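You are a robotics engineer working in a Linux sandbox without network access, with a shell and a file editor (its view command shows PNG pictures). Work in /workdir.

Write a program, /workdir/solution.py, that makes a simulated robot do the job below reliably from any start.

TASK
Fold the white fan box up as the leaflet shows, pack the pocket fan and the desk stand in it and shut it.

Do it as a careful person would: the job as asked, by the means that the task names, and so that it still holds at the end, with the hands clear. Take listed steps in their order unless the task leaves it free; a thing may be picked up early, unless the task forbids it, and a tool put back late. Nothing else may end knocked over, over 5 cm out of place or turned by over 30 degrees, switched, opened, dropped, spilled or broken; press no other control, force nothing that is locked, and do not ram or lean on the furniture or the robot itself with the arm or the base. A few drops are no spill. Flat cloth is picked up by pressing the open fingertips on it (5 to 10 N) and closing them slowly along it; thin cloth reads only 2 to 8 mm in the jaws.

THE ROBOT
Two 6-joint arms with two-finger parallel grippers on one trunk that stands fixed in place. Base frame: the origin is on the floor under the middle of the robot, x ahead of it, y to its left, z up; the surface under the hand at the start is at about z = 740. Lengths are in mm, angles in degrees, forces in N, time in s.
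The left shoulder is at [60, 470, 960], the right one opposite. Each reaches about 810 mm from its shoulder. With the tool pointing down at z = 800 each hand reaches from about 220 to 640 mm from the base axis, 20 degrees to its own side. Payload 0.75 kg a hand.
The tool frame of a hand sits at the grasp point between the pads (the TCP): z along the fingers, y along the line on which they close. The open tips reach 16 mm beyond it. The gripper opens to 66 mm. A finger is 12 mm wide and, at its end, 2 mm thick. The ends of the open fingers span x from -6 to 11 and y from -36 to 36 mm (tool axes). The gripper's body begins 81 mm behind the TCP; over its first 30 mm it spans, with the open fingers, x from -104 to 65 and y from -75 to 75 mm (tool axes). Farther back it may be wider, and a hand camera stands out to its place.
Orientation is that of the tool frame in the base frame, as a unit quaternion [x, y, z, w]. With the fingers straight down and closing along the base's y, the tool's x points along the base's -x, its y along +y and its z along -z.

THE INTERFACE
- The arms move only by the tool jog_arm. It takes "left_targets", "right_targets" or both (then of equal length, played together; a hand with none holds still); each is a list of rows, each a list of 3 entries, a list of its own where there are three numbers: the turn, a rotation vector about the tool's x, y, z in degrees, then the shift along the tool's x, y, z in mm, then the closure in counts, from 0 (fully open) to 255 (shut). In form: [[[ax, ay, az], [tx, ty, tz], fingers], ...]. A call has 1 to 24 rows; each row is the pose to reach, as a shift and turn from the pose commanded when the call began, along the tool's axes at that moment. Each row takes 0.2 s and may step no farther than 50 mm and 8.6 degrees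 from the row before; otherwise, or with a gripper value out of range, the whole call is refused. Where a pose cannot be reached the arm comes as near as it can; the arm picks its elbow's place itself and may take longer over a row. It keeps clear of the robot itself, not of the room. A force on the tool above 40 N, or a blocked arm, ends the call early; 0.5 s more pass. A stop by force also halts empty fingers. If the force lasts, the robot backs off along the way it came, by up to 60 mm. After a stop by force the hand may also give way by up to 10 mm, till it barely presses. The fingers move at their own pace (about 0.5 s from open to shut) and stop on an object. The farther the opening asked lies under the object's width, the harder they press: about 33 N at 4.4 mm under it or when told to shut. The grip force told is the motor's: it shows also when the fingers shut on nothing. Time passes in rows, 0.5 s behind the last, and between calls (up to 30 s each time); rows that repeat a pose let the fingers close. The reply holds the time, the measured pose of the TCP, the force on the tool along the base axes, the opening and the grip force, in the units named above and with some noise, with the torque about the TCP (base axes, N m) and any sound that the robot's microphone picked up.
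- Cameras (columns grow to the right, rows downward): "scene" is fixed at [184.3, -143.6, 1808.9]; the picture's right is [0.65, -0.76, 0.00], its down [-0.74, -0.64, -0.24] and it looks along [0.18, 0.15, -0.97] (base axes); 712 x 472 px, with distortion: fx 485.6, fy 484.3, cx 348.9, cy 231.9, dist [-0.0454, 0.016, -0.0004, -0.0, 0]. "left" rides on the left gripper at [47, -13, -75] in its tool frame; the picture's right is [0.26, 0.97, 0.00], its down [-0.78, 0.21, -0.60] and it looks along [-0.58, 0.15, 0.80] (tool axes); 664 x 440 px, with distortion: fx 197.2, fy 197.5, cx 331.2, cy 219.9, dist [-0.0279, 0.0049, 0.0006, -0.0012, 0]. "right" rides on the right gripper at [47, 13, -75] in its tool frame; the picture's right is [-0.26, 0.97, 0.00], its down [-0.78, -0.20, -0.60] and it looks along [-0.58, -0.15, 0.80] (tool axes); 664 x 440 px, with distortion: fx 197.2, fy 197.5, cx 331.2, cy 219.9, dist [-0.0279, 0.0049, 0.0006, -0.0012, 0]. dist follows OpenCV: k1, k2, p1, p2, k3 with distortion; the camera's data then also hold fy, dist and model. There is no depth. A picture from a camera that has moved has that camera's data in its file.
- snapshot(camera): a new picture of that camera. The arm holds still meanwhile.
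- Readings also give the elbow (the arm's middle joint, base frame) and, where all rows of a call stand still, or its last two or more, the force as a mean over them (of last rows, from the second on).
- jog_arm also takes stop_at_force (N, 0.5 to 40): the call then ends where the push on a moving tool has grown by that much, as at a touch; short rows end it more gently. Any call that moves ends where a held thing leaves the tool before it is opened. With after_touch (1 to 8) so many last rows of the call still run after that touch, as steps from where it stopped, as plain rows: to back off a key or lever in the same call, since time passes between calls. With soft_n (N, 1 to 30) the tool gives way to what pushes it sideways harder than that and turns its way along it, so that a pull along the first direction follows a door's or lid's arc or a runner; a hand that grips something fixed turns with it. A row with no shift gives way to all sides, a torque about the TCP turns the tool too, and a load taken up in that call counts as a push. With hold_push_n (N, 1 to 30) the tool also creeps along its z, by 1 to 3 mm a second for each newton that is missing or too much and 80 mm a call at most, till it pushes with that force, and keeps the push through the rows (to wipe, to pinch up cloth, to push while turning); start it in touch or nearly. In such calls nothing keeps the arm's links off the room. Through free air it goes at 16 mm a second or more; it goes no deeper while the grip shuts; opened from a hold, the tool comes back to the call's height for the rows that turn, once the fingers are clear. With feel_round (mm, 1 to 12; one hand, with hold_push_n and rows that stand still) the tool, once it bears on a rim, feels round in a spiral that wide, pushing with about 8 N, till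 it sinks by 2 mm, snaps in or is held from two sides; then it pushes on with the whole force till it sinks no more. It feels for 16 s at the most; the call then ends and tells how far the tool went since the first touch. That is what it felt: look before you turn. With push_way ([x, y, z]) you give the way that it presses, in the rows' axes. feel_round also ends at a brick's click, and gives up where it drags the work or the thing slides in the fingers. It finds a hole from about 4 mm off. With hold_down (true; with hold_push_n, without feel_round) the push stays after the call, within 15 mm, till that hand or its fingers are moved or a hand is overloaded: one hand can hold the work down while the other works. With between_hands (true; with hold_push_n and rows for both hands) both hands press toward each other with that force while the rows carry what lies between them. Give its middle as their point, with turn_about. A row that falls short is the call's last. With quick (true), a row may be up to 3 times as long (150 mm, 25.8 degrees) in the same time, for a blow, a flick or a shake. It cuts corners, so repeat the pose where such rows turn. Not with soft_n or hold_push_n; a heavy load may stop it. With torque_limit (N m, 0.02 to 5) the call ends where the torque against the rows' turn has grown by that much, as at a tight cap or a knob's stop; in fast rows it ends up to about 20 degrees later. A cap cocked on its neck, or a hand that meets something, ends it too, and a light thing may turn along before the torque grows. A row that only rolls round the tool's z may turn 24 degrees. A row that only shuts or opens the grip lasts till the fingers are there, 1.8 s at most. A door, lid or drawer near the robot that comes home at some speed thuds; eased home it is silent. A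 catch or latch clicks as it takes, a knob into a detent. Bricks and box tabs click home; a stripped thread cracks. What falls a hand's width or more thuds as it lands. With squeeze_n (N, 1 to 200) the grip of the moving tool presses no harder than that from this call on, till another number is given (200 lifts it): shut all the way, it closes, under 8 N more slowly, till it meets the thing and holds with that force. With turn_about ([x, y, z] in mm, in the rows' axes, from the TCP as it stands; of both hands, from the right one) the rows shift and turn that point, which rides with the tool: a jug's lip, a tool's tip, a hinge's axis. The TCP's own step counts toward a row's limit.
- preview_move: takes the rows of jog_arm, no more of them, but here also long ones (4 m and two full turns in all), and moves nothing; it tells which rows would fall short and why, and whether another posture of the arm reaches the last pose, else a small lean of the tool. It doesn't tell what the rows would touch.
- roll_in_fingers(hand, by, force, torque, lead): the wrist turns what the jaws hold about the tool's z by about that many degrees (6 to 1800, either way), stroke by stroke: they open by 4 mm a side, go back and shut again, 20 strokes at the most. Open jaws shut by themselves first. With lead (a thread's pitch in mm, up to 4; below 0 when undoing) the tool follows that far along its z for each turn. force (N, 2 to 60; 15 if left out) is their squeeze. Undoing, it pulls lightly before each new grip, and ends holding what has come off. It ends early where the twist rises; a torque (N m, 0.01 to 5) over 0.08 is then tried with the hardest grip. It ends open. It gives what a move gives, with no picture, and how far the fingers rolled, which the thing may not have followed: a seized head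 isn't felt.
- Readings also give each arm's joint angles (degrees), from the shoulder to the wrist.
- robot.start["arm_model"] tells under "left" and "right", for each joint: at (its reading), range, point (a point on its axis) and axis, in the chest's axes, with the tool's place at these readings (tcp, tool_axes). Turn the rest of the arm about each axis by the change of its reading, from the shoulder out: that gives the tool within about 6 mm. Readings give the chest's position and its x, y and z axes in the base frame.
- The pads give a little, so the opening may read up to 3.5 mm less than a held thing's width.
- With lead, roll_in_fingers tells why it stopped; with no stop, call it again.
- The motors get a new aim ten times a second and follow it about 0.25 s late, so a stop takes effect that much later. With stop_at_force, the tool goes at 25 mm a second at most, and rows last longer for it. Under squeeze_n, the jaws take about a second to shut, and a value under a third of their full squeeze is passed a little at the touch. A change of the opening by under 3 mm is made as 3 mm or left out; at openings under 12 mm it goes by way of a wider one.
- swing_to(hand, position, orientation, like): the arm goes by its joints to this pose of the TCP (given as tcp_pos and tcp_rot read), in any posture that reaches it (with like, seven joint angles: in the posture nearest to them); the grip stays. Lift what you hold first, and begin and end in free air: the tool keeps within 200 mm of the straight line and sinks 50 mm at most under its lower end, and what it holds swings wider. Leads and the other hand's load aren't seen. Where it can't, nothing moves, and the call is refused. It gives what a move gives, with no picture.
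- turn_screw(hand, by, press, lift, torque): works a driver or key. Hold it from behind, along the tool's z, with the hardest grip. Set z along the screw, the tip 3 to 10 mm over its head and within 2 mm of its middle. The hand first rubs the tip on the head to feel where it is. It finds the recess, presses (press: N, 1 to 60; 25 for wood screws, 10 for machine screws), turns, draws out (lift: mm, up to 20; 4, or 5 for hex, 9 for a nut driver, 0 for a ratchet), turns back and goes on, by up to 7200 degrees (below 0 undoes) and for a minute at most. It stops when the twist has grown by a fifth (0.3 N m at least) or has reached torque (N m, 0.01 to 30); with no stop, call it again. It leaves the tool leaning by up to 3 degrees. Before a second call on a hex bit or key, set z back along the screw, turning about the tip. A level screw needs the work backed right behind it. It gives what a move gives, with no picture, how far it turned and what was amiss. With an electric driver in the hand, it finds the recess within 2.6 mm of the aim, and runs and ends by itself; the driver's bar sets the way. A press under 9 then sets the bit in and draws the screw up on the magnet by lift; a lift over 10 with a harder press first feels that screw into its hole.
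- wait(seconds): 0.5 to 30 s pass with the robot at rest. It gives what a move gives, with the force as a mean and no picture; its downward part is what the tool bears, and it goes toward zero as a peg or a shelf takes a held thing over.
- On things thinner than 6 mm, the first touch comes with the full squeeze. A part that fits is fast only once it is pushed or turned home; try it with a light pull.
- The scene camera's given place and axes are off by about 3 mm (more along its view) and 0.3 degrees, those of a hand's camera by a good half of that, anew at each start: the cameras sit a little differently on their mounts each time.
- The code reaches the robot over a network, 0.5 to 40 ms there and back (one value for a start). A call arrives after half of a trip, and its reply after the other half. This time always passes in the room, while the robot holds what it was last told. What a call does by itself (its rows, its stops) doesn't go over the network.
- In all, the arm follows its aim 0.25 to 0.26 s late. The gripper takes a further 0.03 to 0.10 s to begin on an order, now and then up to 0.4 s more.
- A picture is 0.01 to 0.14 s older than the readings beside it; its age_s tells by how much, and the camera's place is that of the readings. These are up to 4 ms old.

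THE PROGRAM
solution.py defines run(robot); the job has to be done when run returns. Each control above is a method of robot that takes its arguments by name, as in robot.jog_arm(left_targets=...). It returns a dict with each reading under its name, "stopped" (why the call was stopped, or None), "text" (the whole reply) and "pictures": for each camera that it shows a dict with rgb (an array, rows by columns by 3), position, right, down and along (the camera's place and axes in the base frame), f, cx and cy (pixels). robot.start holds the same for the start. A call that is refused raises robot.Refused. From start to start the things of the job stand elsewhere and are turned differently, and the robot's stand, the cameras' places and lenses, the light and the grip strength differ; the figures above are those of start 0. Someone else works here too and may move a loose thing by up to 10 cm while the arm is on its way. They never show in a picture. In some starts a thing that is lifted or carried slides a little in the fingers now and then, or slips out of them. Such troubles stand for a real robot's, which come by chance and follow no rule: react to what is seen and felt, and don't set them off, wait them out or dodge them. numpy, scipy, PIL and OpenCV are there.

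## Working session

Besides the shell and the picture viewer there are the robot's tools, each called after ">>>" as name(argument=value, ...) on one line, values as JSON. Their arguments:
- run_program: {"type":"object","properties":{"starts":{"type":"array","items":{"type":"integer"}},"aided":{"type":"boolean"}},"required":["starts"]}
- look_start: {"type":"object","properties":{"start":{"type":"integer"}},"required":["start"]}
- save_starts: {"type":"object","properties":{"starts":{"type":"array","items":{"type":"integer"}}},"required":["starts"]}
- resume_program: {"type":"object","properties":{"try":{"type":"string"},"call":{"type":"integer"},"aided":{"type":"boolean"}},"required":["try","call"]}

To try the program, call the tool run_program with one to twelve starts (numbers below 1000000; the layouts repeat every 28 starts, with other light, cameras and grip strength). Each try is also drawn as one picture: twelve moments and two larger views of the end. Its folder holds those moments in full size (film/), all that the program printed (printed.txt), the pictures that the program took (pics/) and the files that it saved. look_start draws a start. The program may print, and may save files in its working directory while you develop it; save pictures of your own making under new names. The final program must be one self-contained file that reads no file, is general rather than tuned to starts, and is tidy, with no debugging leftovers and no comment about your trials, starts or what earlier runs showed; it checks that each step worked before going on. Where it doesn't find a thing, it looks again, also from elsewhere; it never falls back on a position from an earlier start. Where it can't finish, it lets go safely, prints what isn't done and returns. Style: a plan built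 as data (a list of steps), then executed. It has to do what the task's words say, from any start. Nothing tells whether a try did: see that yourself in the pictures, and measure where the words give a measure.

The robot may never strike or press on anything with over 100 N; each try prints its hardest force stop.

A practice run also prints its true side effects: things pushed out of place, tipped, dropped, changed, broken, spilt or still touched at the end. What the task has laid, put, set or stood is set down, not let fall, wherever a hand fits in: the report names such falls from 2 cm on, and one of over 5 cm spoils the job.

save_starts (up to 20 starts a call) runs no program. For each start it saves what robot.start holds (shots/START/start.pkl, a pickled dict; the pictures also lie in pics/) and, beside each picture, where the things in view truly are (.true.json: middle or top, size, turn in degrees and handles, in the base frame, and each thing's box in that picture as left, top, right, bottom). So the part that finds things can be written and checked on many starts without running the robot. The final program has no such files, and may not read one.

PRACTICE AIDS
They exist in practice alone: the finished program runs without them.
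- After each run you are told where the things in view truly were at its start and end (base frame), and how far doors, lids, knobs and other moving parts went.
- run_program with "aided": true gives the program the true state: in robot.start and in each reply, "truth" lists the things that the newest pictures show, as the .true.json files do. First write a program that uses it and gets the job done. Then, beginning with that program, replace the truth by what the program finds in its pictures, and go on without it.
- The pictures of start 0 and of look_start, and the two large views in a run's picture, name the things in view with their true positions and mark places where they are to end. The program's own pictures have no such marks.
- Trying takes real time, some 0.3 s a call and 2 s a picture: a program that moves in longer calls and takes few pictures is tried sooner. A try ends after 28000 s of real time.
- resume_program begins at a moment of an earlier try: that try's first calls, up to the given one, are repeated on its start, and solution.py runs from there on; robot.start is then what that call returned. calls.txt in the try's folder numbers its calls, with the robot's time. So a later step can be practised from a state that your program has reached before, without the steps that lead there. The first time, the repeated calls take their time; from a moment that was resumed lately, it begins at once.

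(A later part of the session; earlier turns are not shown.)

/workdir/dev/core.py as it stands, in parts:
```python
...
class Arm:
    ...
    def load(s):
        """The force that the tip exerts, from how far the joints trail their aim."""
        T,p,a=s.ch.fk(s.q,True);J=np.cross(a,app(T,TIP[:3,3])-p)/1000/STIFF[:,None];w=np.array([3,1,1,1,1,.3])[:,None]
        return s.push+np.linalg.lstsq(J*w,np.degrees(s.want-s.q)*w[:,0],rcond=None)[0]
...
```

>>> run_program(starts=[310,311,312,313,314,315,316,317,318,319,320,321])

```text
start 310: the program ran to its end; ended at 1100 s after 700 calls; force stops 0; side effects: none; picture: runs/133_start310/film.png
truly, at the start (base frame, mm): white fan box middle [375.0, -26.0, 741.0], turned -167.0 degrees; pocket fan middle [323.0, 261.0, 751.0], turned -120.0 degrees; white fan box inside top [376.0, -28.0, 743.0], turned -167.0 degrees; desk stand middle [457.0, -394.0, 748.0], turned 88.0 degrees; white fan box inner wall middle [340.0, 120.0, 741.0], turned to -0.0 degrees (shut 90.0, open 0.0); white fan box wall top middle [347.0, 91.0, 741.0], turned to -0.0 degrees (shut 90.0, open 0.0); white fan box front wall middle [354.0, 62.0, 741.0], turned to -0.0 degrees (shut 90.0, open 0.0); white fan box right front ear middle [206.0, 26.0, 741.0], turned to -0.0 degrees (shut 90.0, open 0.0); white fan box left front ear middle [503.0, 97.0, 741.0], turned to -0.0 degrees (shut 90.0, open 0.0); white fan box right back ear middle [247.0, -149.0, 741.0], turned to 0.0 degrees (shut 90.0, open 0.0); white fan box right lid wing middle [279.0, -233.0, 741.0], turned to 0.0 degrees (shut 90.0, open 0.0); white fan box back wall middle [396.0, -114.0, 741.0], turned to -0.0 degrees (shut 90.0, open 0.0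); white fan box lid middle [416.0, -198.0, 741.0], turned to -0.0 degrees (shut 90.0, open 0.0); white fan box right side middle [226.0, -62.0, 741.0], turned to 0.0 degrees (shut 90.0, open 0.0); white fan box left side middle [524.0, 9.0, 741.0], turned to 0.0 degrees (shut 90.0, open 0.0); white fan box lid flap middle [435.0, -277.0, 741.0], turned to -0.0 degrees (shut 90.0, open 0.0)
truly, at the end (base frame, mm): white fan box middle [401.0, 30.0, 741.0], turned -170.0 degrees; white fan box wall top middle [390.0, 90.0, 795.0], turned to 89.7 degrees (shut 90.0, open 0.0); white fan box front wall middle [390.0, 93.0, 768.0], turned to 89.5 degrees (shut 90.0, open 0.0); white fan box inner wall middle [391.0, 86.0, 769.0], turned to 89.6 degrees (shut 90.0, open 0.0); white fan box lid flap middle [392.0, 82.0, 766.0], turned to 84.3 degrees (shut 90.0, open 0.0); white fan box right back ear middle [316.0, -47.0, 768.0], turned to 89.5 degrees (shut 90.0, open 0.0); white fan box lid middle [402.0, 23.0, 791.0], turned to 95.4 degrees (shut 90.0, open 0.0); white fan box back wall middle [413.0, -34.0, 768.0], turned to 87.8 degrees (shut 90.0, open 0.0); white fan box right side middle [276.0, 8.0, 768.0], turned to 89.8 degrees (shut 90.0, open 0.0); white fan box right lid wing middle [284.0, 4.0, 772.0], turned to 96.9 degrees (shut 90.0, open 0.0)
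truly, parts that move: white fan box inner wall turns from 90 (shut) to 0 (open) degrees: -0 at the start, -0 to 127.6 on the way, 89.6 at the end; white fan box wall top turns from 90 (shut) to 0 (open) degrees: -0 at the start, -0 to 94 on the way, 89.7 at the end; white fan box front wall turns from 90 (shut) to 0 (open) degrees: -0 at the start, -0.1 to 90.6 on the way, 89.5 at the end; white fan box right front ear turns from 90 (shut) to 0 (open) degrees: -0 at the start, -23.6 to 150.1 on the way, 89.6 at the end; white fan box left front ear turns from 90 (shut) to 0 (open) degrees: -0 at the start, -20.7 to 149.2 on the way, 89.6 at the end; white fan box right back ear turns from 90 (shut) to 0 (open) degrees: 0 at the start, -23.6 to 158.2 on the way, 89.5 at the end; white fan box right lid wing turns from 90 (shut) to 0 (open) degrees: 0 at the start, 0 to 169.4 on the way, 96.9 at the end; white fan box back wall turns from 90 (shut) to 0 (open) degrees: -0 at the start, -0.2 to 90.5 on the way, 87.8 at the end
The box is folded, packed and shut.

start 311: the program ran to its end; ended at 1081 s after 687 calls; force stops 0; side effects: none; picture: runs/133_start311/film.png
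truly, at the start (base frame, mm): white fan box middle [313.0, -4.0, 741.0], turned 173.0 degrees; pocket fan middle [412.0, 351.0, 751.0], turned -97.0 degrees; white fan box inside top [313.0, -5.0, 743.0], turned 173.0 degrees; desk stand middle [410.0, -344.0, 748.0], turned -180.0 degrees; white fan box back wall middle [302.0, -94.0, 741.0], turned to -0.0 degrees (shut 90.0, open 0.0); white fan box lid middle [291.0, -179.0, 741.0], turned to -0.0 degrees (shut 90.0, open 0.0); white fan box left lid wing middle [432.0, -199.0, 741.0], turned to 0.0 degrees (shut 90.0, open 0.0); white fan box left back ear middle [454.0, -112.0, 741.0], turned to 0.0 degrees (shut 90.0, open 0.0); white fan box lid flap middle [282.0, -259.0, 741.0], turned to -0.0 degrees (shut 90.0, open 0.0); white fan box left side middle [465.0, -22.0, 741.0], turned to 0.0 degrees (shut 90.0, open 0.0); white fan box right back ear middle [150.0, -74.0, 741.0], turned to 0.0 degrees (shut 90.0, open 0.0); white fan box front wall middle [324.0, 86.0, 741.0], turned to -0.0 degrees (shut 90.0, open 0.0); white fan box wall top middle [328.0, 116.0, 741.0], turned to -0.0 degrees (shut 90.0, open 0.0); white fan box inner wall middle [331.0, 145.0, 741.0], turned to -0.0 degrees (shut 90.0, open 0.0); white fan box right front ear middle [172.0, 104.0, 741.0], turned to -0.0 degrees (shut 90.0, open 0.0); white fan box right side middle [161.0, 15.0, 741.0], turned to 0.0 degrees (shut 90.0, open 0.0)
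truly, at the end (base frame, mm): white fan box middle [392.0, 32.0, 741.0], turned -171.0 degrees; white fan box wall top middle [382.0, 92.0, 795.0], turned to 90.0 degrees (shut 90.0, open 0.0); white fan box front wall middle [381.0, 96.0, 768.0], turned to 89.5 degrees (shut 90.0, open 0.0); white fan box inner wall middle [383.0, 89.0, 769.0], turned to 89.2 degrees (shut 90.0, open 0.0); white fan box lid flap middle [383.0, 84.0, 766.0], turned to 84.3 degrees (shut 90.0, open 0.0); white fan box right back ear middle [305.0, -44.0, 768.0], turned to 89.5 degrees (shut 90.0, open 0.0); white fan box lid middle [393.0, 25.0, 791.0], turned to 95.4 degrees (shut 90.0, open 0.0); white fan box back wall middle [402.0, -32.0, 768.0], turned to 87.8 degrees (shut 90.0, open 0.0); white fan box right side middle [267.0, 12.0, 768.0], turned to 89.8 degrees (shut 90.0, open 0.0); white fan box right lid wing middle [274.0, 8.0, 772.0], turned to 94.9 degrees (shut 90.0, open 0.0)
truly, parts that move: white fan box back wall turns from 90 (shut) to 0 (open) degrees: -0 at the start, -0.1 to 90.6 on the way, 87.8 at the end; white fan box lid turns from 90 (shut) to 0 (open) degrees: -0 at the start, -0.1 to 95.4 on the way, 95.4 at the end; white fan box left lid wing turns from 90 (shut) to 0 (open) degrees: 0 at the start, 0 to 172 on the way, 99 at the end; white fan box left back ear turns from 90 (shut) to 0 (open) degrees: 0 at the start, -29.2 to 162.4 on the way, 89.5 at the end; white fan box lid flap turns from 90 (shut) to 0 (open) degrees: -0 at the start, -0 to 116.9 on the way, 84.3 at the end; white fan box left side turns from 90 (shut) to 0 (open) degrees: 0 at the start, 0 to 147.2 on the way, 89.8 at the end; white fan box right back ear turns from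 90 (shut) to 0 (open) degrees: 0 at the start, -25 to 159.6 on the way, 89.5 at the end; white fan box front wall turns from 90 (shut) to 0 (open) degrees: -0 at the start, -0.1 to 90.7 on the way, 89.5 at the end
The box is folded, packed and shut.

start 312: the program ran to its end; ended at 1076 s after 683 calls; force stops 1, the hardest at 42 N; side effects: none; picture: runs/133_start312/film.png
truly, at the start (base frame, mm): white fan box middle [406.0, 70.0, 741.0], turned 172.0 degrees; pocket fan middle [342.0, 328.0, 751.0], turned 158.0 degrees; white fan box inside top [406.0, 68.0, 743.0], turned 172.0 degrees; desk stand middle [384.0, -337.0, 748.0], turned 35.0 degrees; white fan box wall top middle [422.0, 190.0, 741.0], turned to -0.0 degrees (shut 90.0, open 0.0); white fan box inner wall middle [426.0, 219.0, 741.0], turned to -0.0 degrees (shut 90.0, open 0.0); white fan box front wall middle [418.0, 160.0, 741.0], turned to -0.0 degrees (shut 90.0, open 0.0); white fan box right front ear middle [267.0, 179.0, 741.0], turned to -0.0 degrees (shut 90.0, open 0.0); white fan box right side middle [255.0, 90.0, 741.0], turned to 0.0 degrees (shut 90.0, open 0.0); white fan box right lid wing middle [243.0, -89.0, 741.0], turned to 0.0 degrees (shut 90.0, open 0.0); white fan box right back ear middle [243.0, 1.0, 741.0], turned to 0.0 degrees (shut 90.0, open 0.0); white fan box lid middle [383.0, -105.0, 741.0], turned to -0.0 degrees (shut 90.0, open 0.0); white fan box left front ear middle [570.0, 139.0, 741.0], turned to -0.0 degrees (shut 90.0, open 0.0); white fan box back wall middle [395.0, -20.0, 741.0], turned to -0.0 degrees (shut 90.0, open 0.0); white fan box lid flap middle [373.0, -185.0, 741.0], turned to -0.0 degrees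 (shut 90.0, open 0.0); white fan box left side middle [558.0, 50.0, 741.0], turned to 0.0 degrees (shut 90.0, open 0.0)
truly, at the end (base frame, mm): white fan box middle [411.0, 28.0, 741.0], turned -169.0 degrees; white fan box wall top middle [400.0, 88.0, 795.0], turned to 89.2 degrees (shut 90.0, open 0.0); white fan box front wall middle [399.0, 91.0, 768.0], turned to 89.5 degrees (shut 90.0, open 0.0); white fan box inner wall middle [400.0, 84.0, 769.0], turned to 90.0 degrees (shut 90.0, open 0.0); white fan box lid flap middle [401.0, 79.0, 766.0], turned to 84.4 degrees (shut 90.0, open 0.0); white fan box right back ear middle [326.0, -50.0, 768.0], turned to 89.5 degrees (shut 90.0, open 0.0); white fan box back wall middle [423.0, -36.0, 768.0], turned to 87.8 degrees (shut 90.0, open 0.0); white fan box lid middle [412.0, 21.0, 791.0], turned to 95.4 degrees (shut 90.0, open 0.0)
truly, parts that move: white fan box wall top turns from 90 (shut) to 0 (open) degrees: -0 at the start, -0 to 93.9 on the way, 89.2 at the end; white fan box inner wall turns from 90 (shut) to 0 (open) degrees: -0 at the start, -0 to 133 on the way, 90 at the end; white fan box front wall turns from 90 (shut) to 0 (open) degrees: -0 at the start, -0.1 to 90.6 on the way, 89.5 at the end; white fan box right front ear turns from 90 (shut) to 0 (open) degrees: -0 at the start, -25 to 151 on the way, 89.6 at the end; white fan box right side turns from 90 (shut) to 0 (open) degrees: 0 at the start, 0 to 145.2 on the way, 89.8 at the end; white fan box right lid wing turns from 90 (shut) to 0 (open) degrees: 0 at the start, 0 to 171.5 on the way, 97.9 at the end; white fan box right back ear turns from 90 (shut) to 0 (open) degrees: 0 at the start, -25 to 157 on the way, 89.5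 at the end; white fan box lid turns from 90 (shut) to 0 (open) degrees: -0 at the start, -0.1 to 95.4 on the way, 95.4 at the end
The box is folded, packed and shut.

start 313: the program ran to its end; ended at 1041 s after 665 calls; force stops 0; side effects: none; picture: runs/133_start313/film.png
truly, at the start (base frame, mm): white fan box middle [393.0, 70.0, 741.0], turned 172.0 degrees; pocket fan middle [554.0, 352.0, 751.0], turned 129.0 degrees; white fan box inside top [393.0, 69.0, 743.0], turned 172.0 degrees; desk stand middle [405.0, -326.0, 748.0], turned -73.0 degrees; white fan box inner wall middle [413.0, 219.0, 741.0], turned to -0.0 degrees (shut 90.0, open 0.0); white fan box wall top middle [409.0, 190.0, 741.0], turned to -0.0 degrees (shut 90.0, open 0.0); white fan box front wall middle [405.0, 160.0, 741.0], turned to -0.0 degrees (shut 90.0, open 0.0); white fan box lid middle [370.0, -104.0, 741.0], turned to -0.0 degrees (shut 90.0, open 0.0); white fan box lid flap middle [359.0, -185.0, 741.0], turned to -0.0 degrees (shut 90.0, open 0.0); white fan box right lid wing middle [229.0, -89.0, 741.0], turned to 0.0 degrees (shut 90.0, open 0.0); white fan box back wall middle [381.0, -20.0, 741.0], turned to -0.0 degrees (shut 90.0, open 0.0); white fan box left front ear middle [556.0, 139.0, 741.0], turned to -0.0 degrees (shut 90.0, open 0.0); white fan box right front ear middle [253.0, 180.0, 741.0], turned to -0.0 degrees (shut 90.0, open 0.0); white fan box right back ear middle [229.0, 1.0, 741.0], turned to 0.0 degrees (shut 90.0, open 0.0); white fan box left lid wing middle [510.0, -126.0, 741.0], turned to 0.0 degrees (shut 90.0, open 0.0); white fan box left side middle [545.0, 50.0, 741.0], turned to 0.0 degrees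 (shut 90.0, open 0.0)
truly, at the end (base frame, mm): white fan box middle [400.0, 34.0, 741.0], turned -169.0 degrees; white fan box wall top middle [388.0, 94.0, 795.0], turned to 89.4 degrees (shut 90.0, open 0.0); white fan box front wall middle [387.0, 97.0, 768.0], turned to 89.5 degrees (shut 90.0, open 0.0); white fan box inner wall middle [389.0, 90.0, 769.0], turned to 89.9 degrees (shut 90.0, open 0.0); white fan box lid flap middle [390.0, 86.0, 766.0], turned to 84.4 degrees (shut 90.0, open 0.0); white fan box right back ear middle [316.0, -45.0, 768.0], turned to 89.5 degrees (shut 90.0, open 0.0); white fan box lid middle [401.0, 27.0, 791.0], turned to 95.4 degrees (shut 90.0, open 0.0); white fan box back wall middle [413.0, -30.0, 768.0], turned to 87.8 degrees (shut 90.0, open 0.0)
truly, parts that move: white fan box inner wall turns from 90 (shut) to 0 (open) degrees: -0 at the start, -0 to 134.6 on the way, 89.9 at the end; white fan box wall top turns from 90 (shut) to 0 (open) degrees: -0 at the start, -0.1 to 92.7 on the way, 89.4 at the end; white fan box front wall turns from 90 (shut) to 0 (open) degrees: -0 at the start, -0.1 to 90.7 on the way, 89.5 at the end; white fan box lid turns from 90 (shut) to 0 (open) degrees: -0 at the start, -0 to 95.4 on the way, 95.4 at the end; white fan box lid flap turns from 90 (shut) to 0 (open) degrees: -0 at the start, -0 to 116.9 on the way, 84.4 at the end; white fan box right lid wing turns from 90 (shut) to 0 (open) degrees: 0 at the start, 0 to 169.4 on the way, 97.5 at the end; white fan box back wall turns from 90 (shut) to 0 (open) degrees: -0 at the start, -0.1 to 90.6 on the way, 87.8 at the end; white fan box left front ear turns from 90 (shut) to 0 (open) degrees: -0 at the start, -29.3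 to 154.2 on the way, 89.6 at the end
The box is folded, packed and shut.

start 314: the program ran to its end; ended at 1055 s after 670 calls; force stops 0; side effects: none; picture: runs/133_start314/film.png
truly, at the start (base frame, mm): white fan box middle [390.0, 84.0, 741.0], turned -176.0 degrees; pocket fan middle [424.0, 479.0, 751.0], turned 21.0 degrees; white fan box inside top [390.0, 82.0, 743.0], turned -176.0 degrees; desk stand middle [328.0, -264.0, 748.0], turned -4.0 degrees; white fan box lid middle [401.0, -92.0, 741.0], turned to -0.0 degrees (shut 90.0, open 0.0); white fan box back wall middle [396.0, -7.0, 741.0], turned to -0.0 degrees (shut 90.0, open 0.0); white fan box right lid wing middle [260.0, -104.0, 741.0], turned to 0.0 degrees (shut 90.0, open 0.0); white fan box right back ear middle [243.0, -16.0, 741.0], turned to 0.0 degrees (shut 90.0, open 0.0); white fan box lid flap middle [406.0, -173.0, 741.0], turned to -0.0 degrees (shut 90.0, open 0.0); white fan box right side middle [237.0, 74.0, 741.0], turned to 0.0 degrees (shut 90.0, open 0.0); white fan box inner wall middle [381.0, 233.0, 741.0], turned to -0.0 degrees (shut 90.0, open 0.0); white fan box left lid wing middle [543.0, -86.0, 741.0], turned to 0.0 degrees (shut 90.0, open 0.0); white fan box wall top middle [382.0, 204.0, 741.0], turned to -0.0 degrees (shut 90.0, open 0.0); white fan box left back ear middle [548.0, 4.0, 741.0], turned to 0.0 degrees (shut 90.0, open 0.0); white fan box front wall middle [384.0, 174.0, 741.0], turned to -0.0 degrees (shut 90.0, open 0.0); white fan box left side middle [543.0, 93.0, 741.0], turned to 0.0 degrees (shut 90.0, open 0.0)
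truly, at the end (base frame, mm): white fan box middle [406.0, 29.0, 741.0], turned -170.0 degrees; white fan box wall top middle [395.0, 89.0, 795.0], turned to 90.2 degrees (shut 90.0, open 0.0); white fan box front wall middle [395.0, 92.0, 768.0], turned to 89.5 degrees (shut 90.0, open 0.0); white fan box inner wall middle [396.0, 85.0, 769.0], turned to 89.1 degrees (shut 90.0, open 0.0); white fan box lid flap middle [397.0, 80.0, 766.0], turned to 84.3 degrees (shut 90.0, open 0.0); white fan box right back ear middle [321.0, -49.0, 768.0], turned to 89.6 degrees (shut 90.0, open 0.0); white fan box lid middle [407.0, 22.0, 791.0], turned to 95.4 degrees (shut 90.0, open 0.0); white fan box back wall middle [418.0, -36.0, 768.0], turned to 87.8 degrees (shut 90.0, open 0.0)
truly, parts that move: white fan box lid turns from 90 (shut) to 0 (open) degrees: -0 at the start, -0 to 95.4 on the way, 95.4 at the end; white fan box back wall turns from 90 (shut) to 0 (open) degrees: -0 at the start, -0.1 to 90.5 on the way, 87.8 at the end; white fan box right lid wing turns from 90 (shut) to 0 (open) degrees: 0 at the start, 0 to 169.2 on the way, 93.6 at the end; white fan box right back ear turns from 90 (shut) to 0 (open) degrees: 0 at the start, -27.9 to 161 on the way, 89.6 at the end; white fan box lid flap turns from 90 (shut) to 0 (open) degrees: -0 at the start, -0 to 116.6 on the way, 84.3 at the end; white fan box right side turns from 90 (shut) to 0 (open) degrees: 0 at the start, 0 to 146.3 on the way, 89.8 at the end; white fan box inner wall turns from 90 (shut) to 0 (open) degrees: -0 at the start, -0 to 129.6 on the way, 89.1 at the end; white fan box left lid wing turns from 90 (shut) to 0 (open) degrees: 0 at the start, 0 to 172 on the way, 99 at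 the end
The box is folded, packed and shut.

start 315: the program ran to its end; ended at 1090 s after 692 calls; force stops 0; side effects: none; picture: runs/133_start315/film.png
truly, at the start (base frame, mm): white fan box middle [398.0, 30.0, 741.0], turned 155.0 degrees; pocket fan middle [339.0, 436.0, 751.0], turned 62.0 degrees; white fan box inside top [397.0, 29.0, 743.0], turned 155.0 degrees; desk stand middle [518.0, -313.0, 748.0], turned -59.0 degrees; white fan box inner wall middle [460.0, 166.0, 741.0], turned to -0.0 degrees (shut 90.0, open 0.0); white fan box wall top middle [448.0, 140.0, 741.0], turned to -0.0 degrees (shut 90.0, open 0.0); white fan box lid middle [324.0, -130.0, 741.0], turned to -0.0 degrees (shut 90.0, open 0.0); white fan box right lid wing middle [194.0, -74.0, 741.0], turned to 0.0 degrees (shut 90.0, open 0.0); white fan box back wall middle [360.0, -52.0, 741.0], turned to -0.0 degrees (shut 90.0, open 0.0); white fan box front wall middle [435.0, 113.0, 741.0], turned to -0.0 degrees (shut 90.0, open 0.0); white fan box right front ear middle [296.0, 176.0, 741.0], turned to -0.0 degrees (shut 90.0, open 0.0); white fan box right back ear middle [221.0, 12.0, 741.0], turned to 0.0 degrees (shut 90.0, open 0.0); white fan box lid flap middle [290.0, -204.0, 741.0], turned to -0.0 degrees (shut 90.0, open 0.0); white fan box right side middle [258.0, 94.0, 741.0], turned to 0.0 degrees (shut 90.0, open 0.0); white fan box left lid wing middle [452.0, -192.0, 741.0], turned to 0.0 degrees (shut 90.0, open 0.0); white fan box left back ear middle [499.0, -116.0, 741.0], turned to 0.0 degrees (shut 90.0, open 0.0)
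truly, at the end (base frame, mm): white fan box middle [405.0, 37.0, 741.0], turned -171.0 degrees; white fan box wall top middle [395.0, 97.0, 795.0], turned to 87.6 degrees (shut 90.0, open 0.0); white fan box front wall middle [395.0, 100.0, 768.0], turned to 89.5 degrees (shut 90.0, open 0.0); white fan box inner wall middle [396.0, 93.0, 769.0], turned to 91.6 degrees (shut 90.0, open 0.0); white fan box lid flap middle [397.0, 89.0, 766.0], turned to 84.4 degrees (shut 90.0, open 0.0); white fan box right back ear middle [319.0, -39.0, 768.0], turned to 89.5 degrees (shut 90.0, open 0.0); white fan box lid middle [406.0, 30.0, 791.0], turned to 95.4 degrees (shut 90.0, open 0.0); white fan box back wall middle [415.0, -28.0, 768.0], turned to 87.8 degrees (shut 90.0, open 0.0); white fan box right side middle [280.0, 17.0, 768.0], turned to 89.8 degrees (shut 90.0, open 0.0); white fan box right lid wing middle [287.0, 13.0, 772.0], turned to 94.6 degrees (shut 90.0, open 0.0)
truly, parts that move: white fan box inner wall turns from 90 (shut) to 0 (open) degrees: -0 at the start, -0 to 134.6 on the way, 91.6 at the end; white fan box wall top turns from 90 (shut) to 0 (open) degrees: -0 at the start, -0 to 94 on the way, 87.6 at the end; white fan box lid turns from 90 (shut) to 0 (open) degrees: -0 at the start, -0.1 to 95.4 on the way, 95.4 at the end; white fan box right lid wing turns from 90 (shut) to 0 (open) degrees: 0 at the start, 0 to 171.2 on the way, 94.6 at the end; white fan box back wall turns from 90 (shut) to 0 (open) degrees: -0 at the start, -0 to 90.6 on the way, 87.8 at the end; white fan box front wall turns from 90 (shut) to 0 (open) degrees: -0 at the start, -0.1 to 90.6 on the way, 89.5 at the end; white fan box right front ear turns from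 90 (shut) to 0 (open) degrees: -0 at the start, -26.6 to 151.7 on the way, 89.6 at the end; white fan box right back ear turns from 90 (shut) to 0 (open) degrees: 0 at the start, -26.5 to 159.1 on the way, 89.5 at the end
The box is folded, packed and shut.

start 316: the program ran to its end; ended at 1065 s after 680 calls; force stops 0; side effects: none; picture: runs/133_start316/film.png
truly, at the start (base frame, mm): white fan box middle [402.0, -69.0, 741.0], turned -172.0 degrees; pocket fan middle [485.0, 255.0, 751.0], turned -135.0 degrees; white fan box inside top [402.0, -70.0, 743.0], turned -172.0 degrees; desk stand middle [445.0, -427.0, 748.0], turned -100.0 degrees; white fan box lid flap middle [437.0, -324.0, 741.0], turned to -0.0 degrees (shut 90.0, open 0.0); white fan box wall top middle [386.0, 51.0, 741.0], turned to -0.0 degrees (shut 90.0, open 0.0); white fan box inner wall middle [382.0, 80.0, 741.0], turned to -0.0 degrees (shut 90.0, open 0.0); white fan box front wall middle [390.0, 21.0, 741.0], turned to -0.0 degrees (shut 90.0, open 0.0); white fan box lid middle [426.0, -243.0, 741.0], turned to -0.0 degrees (shut 90.0, open 0.0); white fan box right front ear middle [238.0, 0.0, 741.0], turned to -0.0 degrees (shut 90.0, open 0.0); white fan box left lid wing middle [566.0, -227.0, 741.0], turned to 0.0 degrees (shut 90.0, open 0.0); white fan box back wall middle [414.0, -159.0, 741.0], turned to -0.0 degrees (shut 90.0, open 0.0); white fan box right side middle [250.0, -89.0, 741.0], turned to 0.0 degrees (shut 90.0, open 0.0); white fan box right lid wing middle [286.0, -265.0, 741.0], turned to 0.0 degrees (shut 90.0, open 0.0); white fan box left front ear middle [542.0, 41.0, 741.0], turned to -0.0 degrees (shut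 90.0, open 0.0); white fan box left back ear middle [566.0, -137.0, 741.0], turned to 0.0 degrees (shut 90.0, open 0.0)
truly, at the end (base frame, mm): white fan box middle [405.0, 29.0, 741.0], turned -169.0 degrees; white fan box wall top middle [393.0, 89.0, 795.0], turned to 89.7 degrees (shut 90.0, open 0.0); white fan box front wall middle [393.0, 93.0, 768.0], turned to 89.5 degrees (shut 90.0, open 0.0); white fan box inner wall middle [394.0, 86.0, 769.0], turned to 89.5 degrees (shut 90.0, open 0.0); white fan box right back ear middle [321.0, -49.0, 768.0], turned to 89.5 degrees (shut 90.0, open 0.0); white fan box lid middle [406.0, 23.0, 791.0], turned to 95.4 degrees (shut 90.0, open 0.0); white fan box back wall middle [417.0, -34.0, 768.0], turned to 87.8 degrees (shut 90.0, open 0.0); white fan box right side middle [281.0, 5.0, 768.0], turned to 89.8 degrees (shut 90.0, open 0.0); white fan box right lid wing middle [288.0, 2.0, 772.0], turned to 96.9 degrees (shut 90.0, open 0.0)
truly, parts that move: white fan box lid flap turns from 90 (shut) to 0 (open) degrees: -0 at the start, -0 to 116.6 on the way, 84.4 at the end; white fan box wall top turns from 90 (shut) to 0 (open) degrees: -0 at the start, -0.7 to 94.1 on the way, 89.7 at the end; white fan box inner wall turns from 90 (shut) to 0 (open) degrees: -0 at the start, -0 to 131.4 on the way, 89.5 at the end; white fan box front wall turns from 90 (shut) to 0 (open) degrees: -0 at the start, -0.1 to 90.6 on the way, 89.5 at the end; white fan box lid turns from 90 (shut) to 0 (open) degrees: -0 at the start, -0.2 to 95.4 on the way, 95.4 at the end; white fan box right front ear turns from 90 (shut) to 0 (open) degrees: -0 at the start, -25.1 to 150.5 on the way, 89.6 at the end; white fan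 box left lid wing turns from 90 (shut) to 0 (open) degrees: 0 at the start, 0 to 170.7 on the way, 97.6 at the end; white fan box back wall turns from 90 (shut) to 0 (open) degrees: -0 at the start, -0.2 to 90.5 on the way, 87.8 at the end
The box is folded, packed and shut.

start 317: the program ran to its end; ended at 1074 s after 676 calls; force stops 0; side effects: none; picture: runs/133_start317/film.png
truly, at the start (base frame, mm): white fan box middle [360.0, 101.0, 741.0], turned 172.0 degrees; pocket fan middle [337.0, 494.0, 751.0], turned -70.0 degrees; white fan box inside top [360.0, 99.0, 743.0], turned 172.0 degrees; desk stand middle [287.0, -284.0, 748.0], turned 5.0 degrees; white fan box back wall middle [347.0, 11.0, 741.0], turned to -0.0 degrees (shut 90.0, open 0.0); white fan box lid middle [335.0, -74.0, 741.0], turned to -0.0 degrees (shut 90.0, open 0.0); white fan box inner wall middle [381.0, 249.0, 741.0], turned to -0.0 degrees (shut 90.0, open 0.0); white fan box lid flap middle [324.0, -154.0, 741.0], turned to -0.0 degrees (shut 90.0, open 0.0); white fan box wall top middle [377.0, 220.0, 741.0], turned to -0.0 degrees (shut 90.0, open 0.0); white fan box left lid wing middle [475.0, -96.0, 741.0], turned to 0.0 degrees (shut 90.0, open 0.0); white fan box left back ear middle [499.0, -10.0, 741.0], turned to 0.0 degrees (shut 90.0, open 0.0); white fan box right lid wing middle [195.0, -57.0, 741.0], turned to 0.0 degrees (shut 90.0, open 0.0); white fan box right back ear middle [196.0, 33.0, 741.0], turned to 0.0 degrees (shut 90.0, open 0.0); white fan box front wall middle [373.0, 191.0, 741.0], turned to -0.0 degrees (shut 90.0, open 0.0); white fan box left side middle [512.0, 80.0, 741.0], turned to 0.0 degrees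 (shut 90.0, open 0.0); white fan box right side middle [208.0, 122.0, 741.0], turned to 0.0 degrees (shut 90.0, open 0.0)
truly, at the end (base frame, mm): white fan box middle [399.0, 27.0, 741.0], turned -170.0 degrees; white fan box wall top middle [388.0, 87.0, 795.0], turned to 89.8 degrees (shut 90.0, open 0.0); white fan box front wall middle [388.0, 91.0, 768.0], turned to 89.5 degrees (shut 90.0, open 0.0); white fan box inner wall middle [389.0, 84.0, 769.0], turned to 89.4 degrees (shut 90.0, open 0.0); white fan box lid flap middle [390.0, 79.0, 766.0], turned to 84.3 degrees (shut 90.0, open 0.0); white fan box right back ear middle [313.0, -49.0, 768.0], turned to 89.5 degrees (shut 90.0, open 0.0); white fan box lid middle [400.0, 20.0, 791.0], turned to 95.4 degrees (shut 90.0, open 0.0); white fan box back wall middle [410.0, -37.0, 768.0], turned to 87.8 degrees (shut 90.0, open 0.0); white fan box right side middle [274.0, 6.0, 768.0], turned to 89.8 degrees (shut 90.0, open 0.0)
truly, parts that move: white fan box back wall turns from 90 (shut) to 0 (open) degrees: -0 at the start, -0.1 to 90.5 on the way, 87.8 at the end; white fan box lid turns from 90 (shut) to 0 (open) degrees: -0 at the start, -0.2 to 95.4 on the way, 95.4 at the end; white fan box inner wall turns from 90 (shut) to 0 (open) degrees: -0 at the start, -0 to 127.5 on the way, 89.4 at the end; white fan box lid flap turns from 90 (shut) to 0 (open) degrees: -0 at the start, -0 to 117.1 on the way, 84.3 at the end; white fan box wall top turns from 90 (shut) to 0 (open) degrees: -0 at the start, -0.6 to 94.1 on the way, 89.8 at the end; white fan box left lid wing turns from 90 (shut) to 0 (open) degrees: 0 at the start, 0 to 172 on the way, 98.7 at the end; white fan box left back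 ear turns from 90 (shut) to 0 (open) degrees: 0 at the start, -29.6 to 159.4 on the way, 89.5 at the end; white fan box right lid wing turns from 90 (shut) to 0 (open) degrees: 0 at the start, 0 to 169.1 on the way, 95.1 at the end
The box is folded, packed and shut.

start 318: the program ran to its end; ended at 1073 s after 685 calls; force stops 0; side effects: none; picture: runs/133_start318/film.png
truly, at the start (base frame, mm): white fan box middle [415.0, 102.0, 741.0], turned 169.0 degrees; pocket fan middle [430.0, 436.0, 751.0], turned -28.0 degrees; white fan box inside top [415.0, 101.0, 743.0], turned 169.0 degrees; desk stand middle [379.0, -247.0, 748.0], turned 49.0 degrees; white fan box inner wall middle [443.0, 250.0, 741.0], turned to -0.0 degrees (shut 90.0, open 0.0); white fan box right lid wing middle [243.0, -48.0, 741.0], turned to 0.0 degrees (shut 90.0, open 0.0); white fan box right back ear middle [248.0, 42.0, 741.0], turned to 0.0 degrees (shut 90.0, open 0.0); white fan box wall top middle [437.0, 221.0, 741.0], turned to -0.0 degrees (shut 90.0, open 0.0); white fan box lid middle [383.0, -71.0, 741.0], turned to -0.0 degrees (shut 90.0, open 0.0); white fan box back wall middle [399.0, 13.0, 741.0], turned to -0.0 degrees (shut 90.0, open 0.0); white fan box front wall middle [432.0, 192.0, 741.0], turned to -0.0 degrees (shut 90.0, open 0.0); white fan box lid flap middle [368.0, -151.0, 741.0], turned to -0.0 degrees (shut 90.0, open 0.0); white fan box right side middle [265.0, 131.0, 741.0], turned to 0.0 degrees (shut 90.0, open 0.0); white fan box right front ear middle [281.0, 219.0, 741.0], turned to -0.0 degrees (shut 90.0, open 0.0); white fan box left front ear middle [582.0, 163.0, 741.0], turned to -0.0 degrees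 (shut 90.0, open 0.0); white fan box left lid wing middle [522.0, -100.0, 741.0], turned to 0.0 degrees (shut 90.0, open 0.0)
truly, at the end (base frame, mm): white fan box middle [401.0, 28.0, 741.0], turned -170.0 degrees; white fan box wall top middle [390.0, 88.0, 795.0], turned to 89.7 degrees (shut 90.0, open 0.0); white fan box front wall middle [390.0, 91.0, 768.0], turned to 89.5 degrees (shut 90.0, open 0.0); white fan box inner wall middle [391.0, 84.0, 769.0], turned to 89.6 degrees (shut 90.0, open 0.0); white fan box right back ear middle [316.0, -49.0, 768.0], turned to 89.5 degrees (shut 90.0, open 0.0); white fan box lid middle [402.0, 21.0, 791.0], turned to 95.4 degrees (shut 90.0, open 0.0); white fan box back wall middle [413.0, -36.0, 768.0], turned to 87.8 degrees (shut 90.0, open 0.0); white fan box right side middle [277.0, 6.0, 768.0], turned to 89.8 degrees (shut 90.0, open 0.0)
truly, parts that move: white fan box inner wall turns from 90 (shut) to 0 (open) degrees: -0 at the start, -0 to 129.8 on the way, 89.6 at the end; white fan box right lid wing turns from 90 (shut) to 0 (open) degrees: 0 at the start, 0 to 167.7 on the way, 97.9 at the end; white fan box right back ear turns from 90 (shut) to 0 (open) degrees: 0 at the start, -23.1 to 158.1 on the way, 89.5 at the end; white fan box wall top turns from 90 (shut) to 0 (open) degrees: -0 at the start, -0.1 to 93.7 on the way, 89.7 at the end; white fan box lid turns from 90 (shut) to 0 (open) degrees: -0 at the start, -0.1 to 95.4 on the way, 95.4 at the end; white fan box back wall turns from 90 (shut) to 0 (open) degrees: -0 at the start, -0.1 to 90.5 on the way, 87.8 at the end; white fan box front wall turns from 90 (shut) to 0 (open) degrees: -0 at the start, -0.1 to 90.9 on the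 way, 89.5 at the end; white fan box lid flap turns from 90 (shut) to 0 (open) degrees: -0 at the start, -0 to 116.7 on the way, 84.4 at the end
The box is folded, packed and shut.

start 319: the program ran to its end; ended at 1043 s after 651 calls; force stops 0; side effects: none; picture: runs/133_start319/film.png
truly, at the start (base frame, mm): white fan box middle [346.0, 77.0, 741.0], turned -159.0 degrees; pocket fan middle [369.0, 431.0, 751.0], turned -66.0 degrees; white fan box inside top [347.0, 75.0, 743.0], turned -159.0 degrees; desk stand middle [326.0, -314.0, 748.0], turned -51.0 degrees; white fan box inner wall middle [293.0, 217.0, 741.0], turned to -0.0 degrees (shut 90.0, open 0.0); white fan box wall top middle [304.0, 190.0, 741.0], turned to -0.0 degrees (shut 90.0, open 0.0); white fan box left front ear middle [458.0, 215.0, 741.0], turned to -0.0 degrees (shut 90.0, open 0.0); white fan box front wall middle [314.0, 162.0, 741.0], turned to -0.0 degrees (shut 90.0, open 0.0); white fan box back wall middle [379.0, -8.0, 741.0], turned to -0.0 degrees (shut 90.0, open 0.0); white fan box lid middle [409.0, -88.0, 741.0], turned to -0.0 degrees (shut 90.0, open 0.0); white fan box right lid wing middle [278.0, -141.0, 741.0], turned to 0.0 degrees (shut 90.0, open 0.0); white fan box right back ear middle [235.0, -61.0, 741.0], turned to 0.0 degrees (shut 90.0, open 0.0); white fan box lid flap middle [437.0, -164.0, 741.0], turned to -0.0 degrees (shut 90.0, open 0.0); white fan box left side middle [490.0, 131.0, 741.0], turned to 0.0 degrees (shut 90.0, open 0.0); white fan box right side middle [203.0, 23.0, 741.0], turned to 0.0 degrees (shut 90.0, open 0.0); white fan box left lid wing middle [542.0, -41.0, 741.0], turned to 0.0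 degrees (shut 90.0, open 0.0)
truly, at the end (base frame, mm): white fan box middle [400.0, 44.0, 741.0], turned -169.0 degrees; white fan box wall top middle [388.0, 104.0, 794.0], turned to 91.6 degrees (shut 90.0, open 0.0); white fan box front wall middle [388.0, 107.0, 768.0], turned to 89.5 degrees (shut 90.0, open 0.0); white fan box inner wall middle [389.0, 100.0, 768.0], turned to 87.7 degrees (shut 90.0, open 0.0); white fan box lid flap middle [390.0, 96.0, 766.0], turned to 84.9 degrees (shut 90.0, open 0.0); white fan box lid middle [401.0, 37.0, 791.0], turned to 94.9 degrees (shut 90.0, open 0.0); white fan box right back ear middle [316.0, -35.0, 768.0], turned to 89.5 degrees (shut 90.0, open 0.0); white fan box right side middle [276.0, 20.0, 768.0], turned to 89.8 degrees (shut 90.0, open 0.0); white fan box right lid wing middle [283.0, 16.0, 772.0], turned to 96.1 degrees (shut 90.0, open 0.0); white fan box left side middle [524.0, 68.0, 768.0], turned to 89.8 degrees (shut 90.0, open 0.0); white fan box back wall middle [413.0, -20.0, 768.0], turned to 88.3 degrees (shut 90.0, open 0.0)
truly, parts that move: white fan box inner wall turns from 90 (shut) to 0 (open) degrees: -0 at the start, -0 to 127.4 on the way, 87.7 at the end; white fan box wall top turns from 90 (shut) to 0 (open) degrees: -0 at the start, -0 to 94.2 on the way, 91.6 at the end; white fan box left front ear turns from 90 (shut) to 0 (open) degrees: -0 at the start, -26.8 to 152.4 on the way, 89.6 at the end; white fan box front wall turns from 90 (shut) to 0 (open) degrees: -0 at the start, -0.1 to 90.6 on the way, 89.5 at the end; white fan box back wall turns from 90 (shut) to 0 (open) degrees: -0 at the start, -0.1 to 90.6 on the way, 88.3 at the end; white fan box lid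 turns from 90 (shut) to 0 (open) degrees: -0 at the start, -0.2 to 94.9 on the way, 94.9 at the end; white fan box right lid wing turns from 90 (shut) to 0 (open) degrees: 0 at the start, 0 to 168.8 on the way, 96.1 at the end; white fan box right back ear turns from 90 (shut) to 0 (open) degrees: 0 at the start, -24 to 158.9 on the way, 89.5 at the end
The box is folded, packed and shut.

start 320: the program ran to its end; ended at 1202 s after 777 calls; force stops 1, the hardest at 40 N; side effects: none; picture: runs/133_start320/film.png
truly, at the start (base frame, mm): white fan box middle [363.0, -69.0, 741.0], turned -166.0 degrees; pocket fan middle [417.0, 321.0, 751.0], turned -161.0 degrees; white fan box inside top [364.0, -71.0, 743.0], turned -166.0 degrees; desk stand middle [325.0, -441.0, 748.0], turned 179.0 degrees; white fan box lid flap middle [428.0, -318.0, 741.0], turned to -0.0 degrees (shut 90.0, open 0.0); white fan box inner wall middle [326.0, 76.0, 741.0], turned to -0.0 degrees (shut 90.0, open 0.0); white fan box wall top middle [333.0, 48.0, 741.0], turned to -0.0 degrees (shut 90.0, open 0.0); white fan box front wall middle [341.0, 19.0, 741.0], turned to -0.0 degrees (shut 90.0, open 0.0); white fan box lid middle [408.0, -240.0, 741.0], turned to -0.0 degrees (shut 90.0, open 0.0); white fan box left lid wing middle [545.0, -207.0, 741.0], turned to 0.0 degrees (shut 90.0, open 0.0); white fan box left front ear middle [489.0, 56.0, 741.0], turned to -0.0 degrees (shut 90.0, open 0.0); white fan box right lid wing middle [271.0, -278.0, 741.0], turned to 0.0 degrees (shut 90.0, open 0.0); white fan box back wall middle [386.0, -157.0, 741.0], turned to -0.0 degrees (shut 90.0, open 0.0); white fan box right front ear middle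 [193.0, -20.0, 741.0], turned to -0.0 degrees (shut 90.0, open 0.0); leaflet middle [677.0, -139.0, 873.0], turned -92.0 degrees; white fan box left side middle [512.0, -31.0, 741.0], turned to 0.0 degrees (shut 90.0, open 0.0)
truly, at the end (base frame, mm): white fan box middle [396.0, 33.0, 741.0], turned -173.0 degrees; white fan box wall top middle [389.0, 94.0, 795.0], turned to 89.2 degrees (shut 90.0, open 0.0); white fan box front wall middle [389.0, 97.0, 768.0], turned to 89.5 degrees (shut 90.0, open 0.0); white fan box inner wall middle [390.0, 90.0, 769.0], turned to 90.0 degrees (shut 90.0, open 0.0); white fan box right back ear middle [307.0, -38.0, 768.0], turned to 90.2 degrees (shut 90.0, open 0.0); white fan box lid middle [397.0, 27.0, 791.0], turned to 95.3 degrees (shut 90.0, open 0.0); white fan box back wall middle [404.0, -31.0, 768.0], turned to 87.9 degrees (shut 90.0, open 0.0); white fan box right side middle [271.0, 19.0, 768.0], turned to 89.9 degrees (shut 90.0, open 0.0); white fan box right lid wing middle [278.0, 14.0, 772.0], turned to 95.2 degrees (shut 90.0, open 0.0)
truly, parts that move: white fan box lid flap turns from 90 (shut) to 0 (open) degrees: -0 at the start, -0 to 128.8 on the way, 84.4 at the end; white fan box inner wall turns from 90 (shut) to 0 (open) degrees: -0 at the start, -0 to 136.3 on the way, 90 at the end; white fan box wall top turns from 90 (shut) to 0 (open) degrees: -0 at the start, -0 to 94.4 on the way, 89.2 at the end; white fan box front wall turns from 90 (shut) to 0 (open) degrees: -0 at the start, -0.1 to 90.6 on the way, 89.5 at the end; white fan box lid turns from 90 (shut) to 0 (open) degrees: -0 at the start, -0.3 to 95.3 on the way, 95.3 at the end; white fan box left lid wing turns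 from 90 (shut) to 0 (open) degrees: 0 at the start, 0 to 170.6 on the way, 97.7 at the end; white fan box left front ear turns from 90 (shut) to 0 (open) degrees: -0 at the start, -27.9 to 156.2 on the way, 89.6 at the end; white fan box right lid wing turns from 90 (shut) to 0 (open) degrees: 0 at the start, 0 to 171.8 on the way, 95.2 at the end
The box is folded, packed and shut.

start 321: the program ran to its end; ended at 1076 s after 689 calls; force stops 0; side effects: none; picture: runs/133_start321/film.png
truly, at the start (base frame, mm): white fan box middle [311.0, 88.0, 741.0], turned -178.0 degrees; pocket fan middle [387.0, 384.0, 751.0], turned 178.0 degrees; white fan box inside top [311.0, 87.0, 743.0], turned -178.0 degrees; desk stand middle [432.0, -239.0, 748.0], turned 55.0 degrees; white fan box back wall middle [314.0, -2.0, 741.0], turned to -0.0 degrees (shut 90.0, open 0.0); white fan box lid middle [317.0, -88.0, 741.0], turned to -0.0 degrees (shut 90.0, open 0.0); white fan box right back ear middle [161.0, -7.0, 741.0], turned to 0.0 degrees (shut 90.0, open 0.0); white fan box right lid wing middle [176.0, -96.0, 741.0], turned to 0.0 degrees (shut 90.0, open 0.0); white fan box lid flap middle [320.0, -169.0, 741.0], turned to -0.0 degrees (shut 90.0, open 0.0); white fan box inner wall middle [305.0, 238.0, 741.0], turned to -0.0 degrees (shut 90.0, open 0.0); white fan box wall top middle [306.0, 209.0, 741.0], turned to -0.0 degrees (shut 90.0, open 0.0); white fan box front wall middle [307.0, 179.0, 741.0], turned to -0.0 degrees (shut 90.0, open 0.0); white fan box right side middle [157.0, 83.0, 741.0], turned to 0.0 degrees (shut 90.0, open 0.0); white fan box left lid wing middle [458.0, -86.0, 741.0], turned to 0.0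 degrees (shut 90.0, open 0.0); white fan box left back ear middle [467.0, 4.0, 741.0], turned to 0.0 degrees (shut 90.0, open 0.0); white fan box left front ear middle [460.0, 184.0, 741.0], turned to -0.0 degrees (shut 90.0, open 0.0)
truly, at the end (base frame, mm): white fan box middle [399.0, 33.0, 741.0], turned -169.0 degrees; white fan box wall top middle [388.0, 93.0, 795.0], turned to 90.1 degrees (shut 90.0, open 0.0); white fan box front wall middle [387.0, 96.0, 768.0], turned to 89.5 degrees (shut 90.0, open 0.0); white fan box inner wall middle [388.0, 89.0, 769.0], turned to 89.1 degrees (shut 90.0, open 0.0); white fan box lid flap middle [389.0, 85.0, 766.0], turned to 84.4 degrees (shut 90.0, open 0.0); white fan box right back ear middle [315.0, -45.0, 768.0], turned to 89.5 degrees (shut 90.0, open 0.0); white fan box lid middle [400.0, 26.0, 791.0], turned to 95.4 degrees (shut 90.0, open 0.0); white fan box back wall middle [411.0, -31.0, 768.0], turned to 87.8 degrees (shut 90.0, open 0.0); white fan box right side middle [274.0, 10.0, 768.0], turned to 89.8 degrees (shut 90.0, open 0.0); white fan box right lid wing middle [282.0, 6.0, 772.0], turned to 96.5 degrees (shut 90.0, open 0.0)
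truly, parts that move: white fan box back wall turns from 90 (shut) to 0 (open) degrees: -0 at the start, -0 to 90.5 on the way, 87.8 at the end; white fan box lid turns from 90 (shut) to 0 (open) degrees: -0 at the start, -0.1 to 95.4 on the way, 95.4 at the end; white fan box right back ear turns from 90 (shut) to 0 (open) degrees: 0 at the start, -23 to 159 on the way, 89.5 at the end; white fan box right lid wing turns from 90 (shut) to 0 (open) degrees: 0 at the start, 0 to 171 on the way, 96.5 at the end; white fan box lid flap turns from 90 (shut) to 0 (open) degrees: -0 at the start, -0 to 116.7 on the way, 84.4 at the end; white fan box inner wall turns from 90 (shut) to 0 (open) degrees: -0 at the start, -0 to 129.1 on the way, 89.1 at the end; white fan box wall top turns from 90 (shut) to 0 (open) degrees: -0 at the start, -0.5 to 94.1 on the way, 90.1 at the end; white fan box front wall turns from 90 (shut) to 0 (open) degrees: -0 at the start, -0.1 to 90.6 on the way, 89.5 at the end
The box is folded, packed and shut.
```

```bash
cd /workdir && for d in runs/133*; do echo ${d#runs/} $(grep swing_to $d/calls.txt | sed '1,2d' | head -n -2 | awk '{printf "%s@%d ",$1,$2}'); done; python3 - <<'EOF'
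import cv2,numpy as np,glob,json,re
def crop(f):
    p=json.load(open(f[:-4]+'.json'));im=cv2.imread(f)
    d=np.array([400,0,770])-p['position'];z=d@p['along'];c=(p['f']*(d@p['right'])/z+p['cx'],p['fy']*(d@p['down'])/z+p['cy'])
    s=int(380*p['f']/z);return cv2.resize(cv2.getRectSubPix(im,(s,s),tuple(map(float,c))),(220,220),interpolation=cv2.INTER_CUBIC)
tiles=[]
for d in sorted(glob.glob('runs/133*')):
    fs=sorted(glob.glob(d+'/pics/*_scene.png'))
    k=-4 if '320' not in d else -7
    a,b=crop(fs[k]),crop(fs[-1]);cv2.putText(a,d[-3:],(4,16),0,.6,(0,255,255),2);tiles.append(np.hstack([a,b]))
cv2.imwrite('/tmp/m.png',np.vstack([np.hstack(tiles[i:i+3]) for i in range(0,12,3)]))
EOF
```

```text
133_start310
133_start311
133_start312 475@738 476@739
133_start313
133_start314
133_start315
133_start316
133_start317
133_start318
133_start319
133_start320 709@1096 710@1098
133_start321
```

View /tmp/m.png

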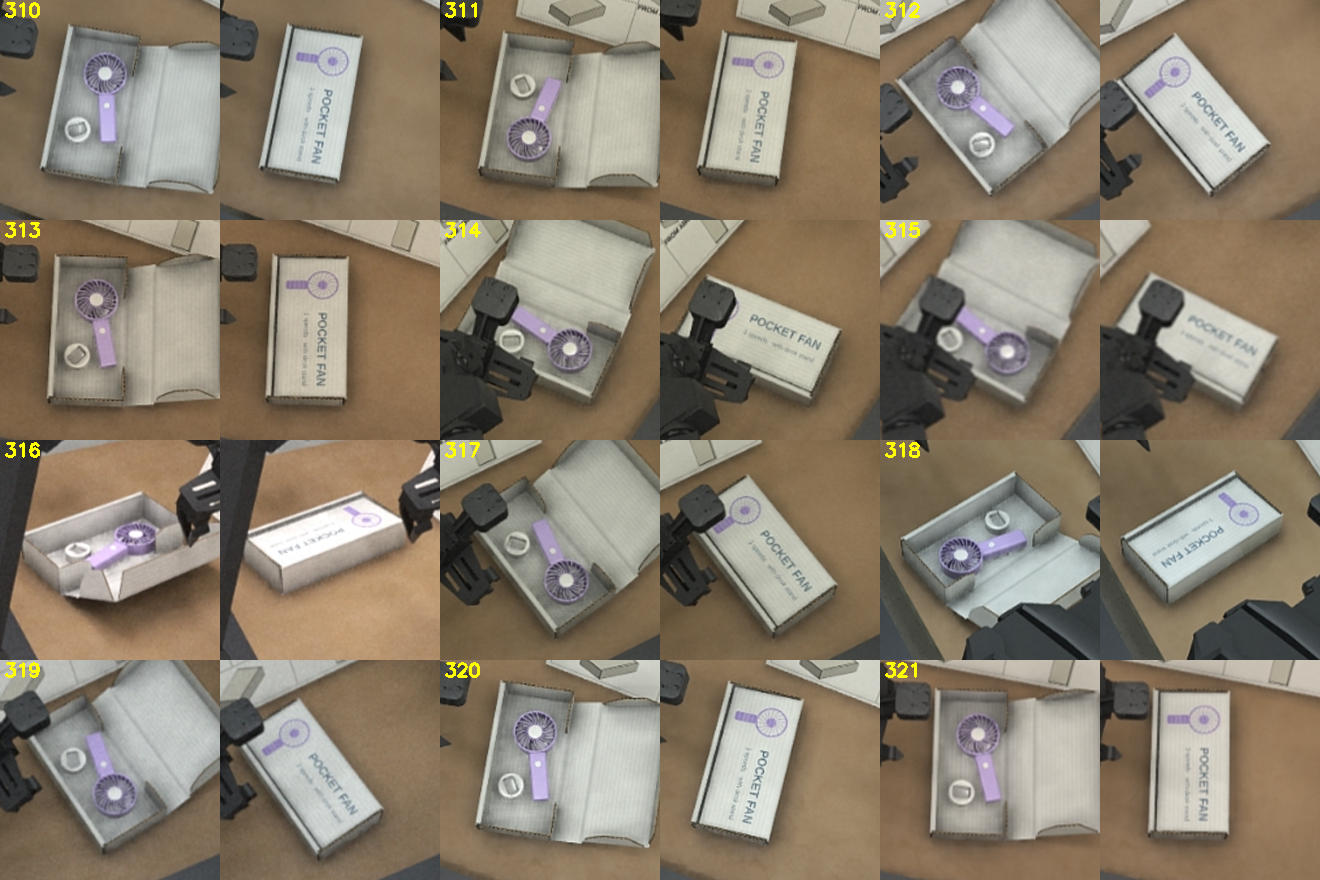

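```bash
cd /workdir && cmp solution.py runs/133_start321/solution.py && echo same; grep -n "#" solution.py | grep -v -- "-----" | cut -c1-150; grep -nE "truth|open\(|pickle|np\.load|imwrite" solution.py; sed -n 455,476p runs/133_start312/calls.txt | awk '{printf "%s:%s:%s ",$1,$2,substr($4,1,4)}'; echo; sed -n 690,710p runs/133_start320/calls.txt | awk '{printf "%s:%s:%s ",$1,$2,substr($4,1,4)}'; python3 - <<'EOF'
import cv2,numpy as np,glob
def around(d,call):
    n=sum(1 for l in open(d+'/calls.txt') if int(l.split()[0])<call and 'snapshot' in l)
    fs=sorted(glob.glob(d+'/pics/*.png'));total=sum('snapshot' in l for l in open(d+'/calls.txt'));k=n+len(fs)-total
    return [cv2.resize(cv2.imread(f),(430,285)) for f in (fs[k-1],fs[k],fs[k+2])]
cv2.imwrite('/tmp/m.png',np.vstack([np.hstack(around('runs/133_start312',475)),np.hstack(around('runs/133_start320',709))]))
EOF
```

```text
same
229:# Pairs of a thing's colour and the colour around it; glare turns the purple fan pale.
494:# Per joint: degrees of sag and of unread flex per N m of weight, degrees of friction, N m per degree.
773:# Poses of the left hand (x, y, height, facing, lean, roll) from which its camera sees the flat blank.
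776:# Poses of the left hand (x, y, facing) from which its camera sees its half of the table.
1025:# Where the box is to stand for a step, and by how much it may lie nearer, farther or turned.
1050:# A crease's frame has x outward along the flat panel; the hand faces along its y (way = 1) or against it.
1065:# Try after try: degrees of slant and newtons of squeeze that are added to a pinch, and whether it presses firmly.
1416:# The hand, where it grips along the thing and how high, the width there, and how far the folding
1417:# needs the table on that hand's side.
1420:# How far before and above its grip a hand stops to look at the thing.
1649:# wanted: the least angle that each hinge is to keep; a step is tried again till they do, and may at last miss by slack.
1671:    # The flap has to keep some spring: it holds the lid shut by bearing on the front wall.
455:714.2:snap 456:714.3:snap 457:714.4:snap 458:716.1:jog_ 459:716.1:snap 460:717.6:jog_ 461:719.4:jog_ 462:721.1:jog_ 463:721.2:snap 464:722.4:jog_ 465:723.3:jog_ 466:724.2:jog_ 467:724.9:jog_ 468:725.6:jog_ 469:727.0:jog_ 470:728.9:jog_ 471:730.4:jog_ 472:732.4:jog_ 473:734.3:jog_ 474:736.5:jog_ 475:738.4:swin 476:739.9:swin 
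690:1074.0:jog_ 691:1075.1:jog_ 692:1077.5:jog_ 693:1078.4:jog_ 694:1079.3:jog_ 695:1080.2:jog_ 696:1081.1:jog_ 697:1082.1:jog_ 698:1082.8:jog_ 699:1083.7:jog_ 700:1085.3:jog_ 701:1086.1:jog_ 702:1086.8:jog_ 703:1087.5:jog_ 704:1088.2:jog_ 705:1089.5:jog_ 706:1091.4:jog_ 707:1093.4:jog_ 708:1095.1:jog_ 709:1096.4:swin 710:1098.4:swin 
```

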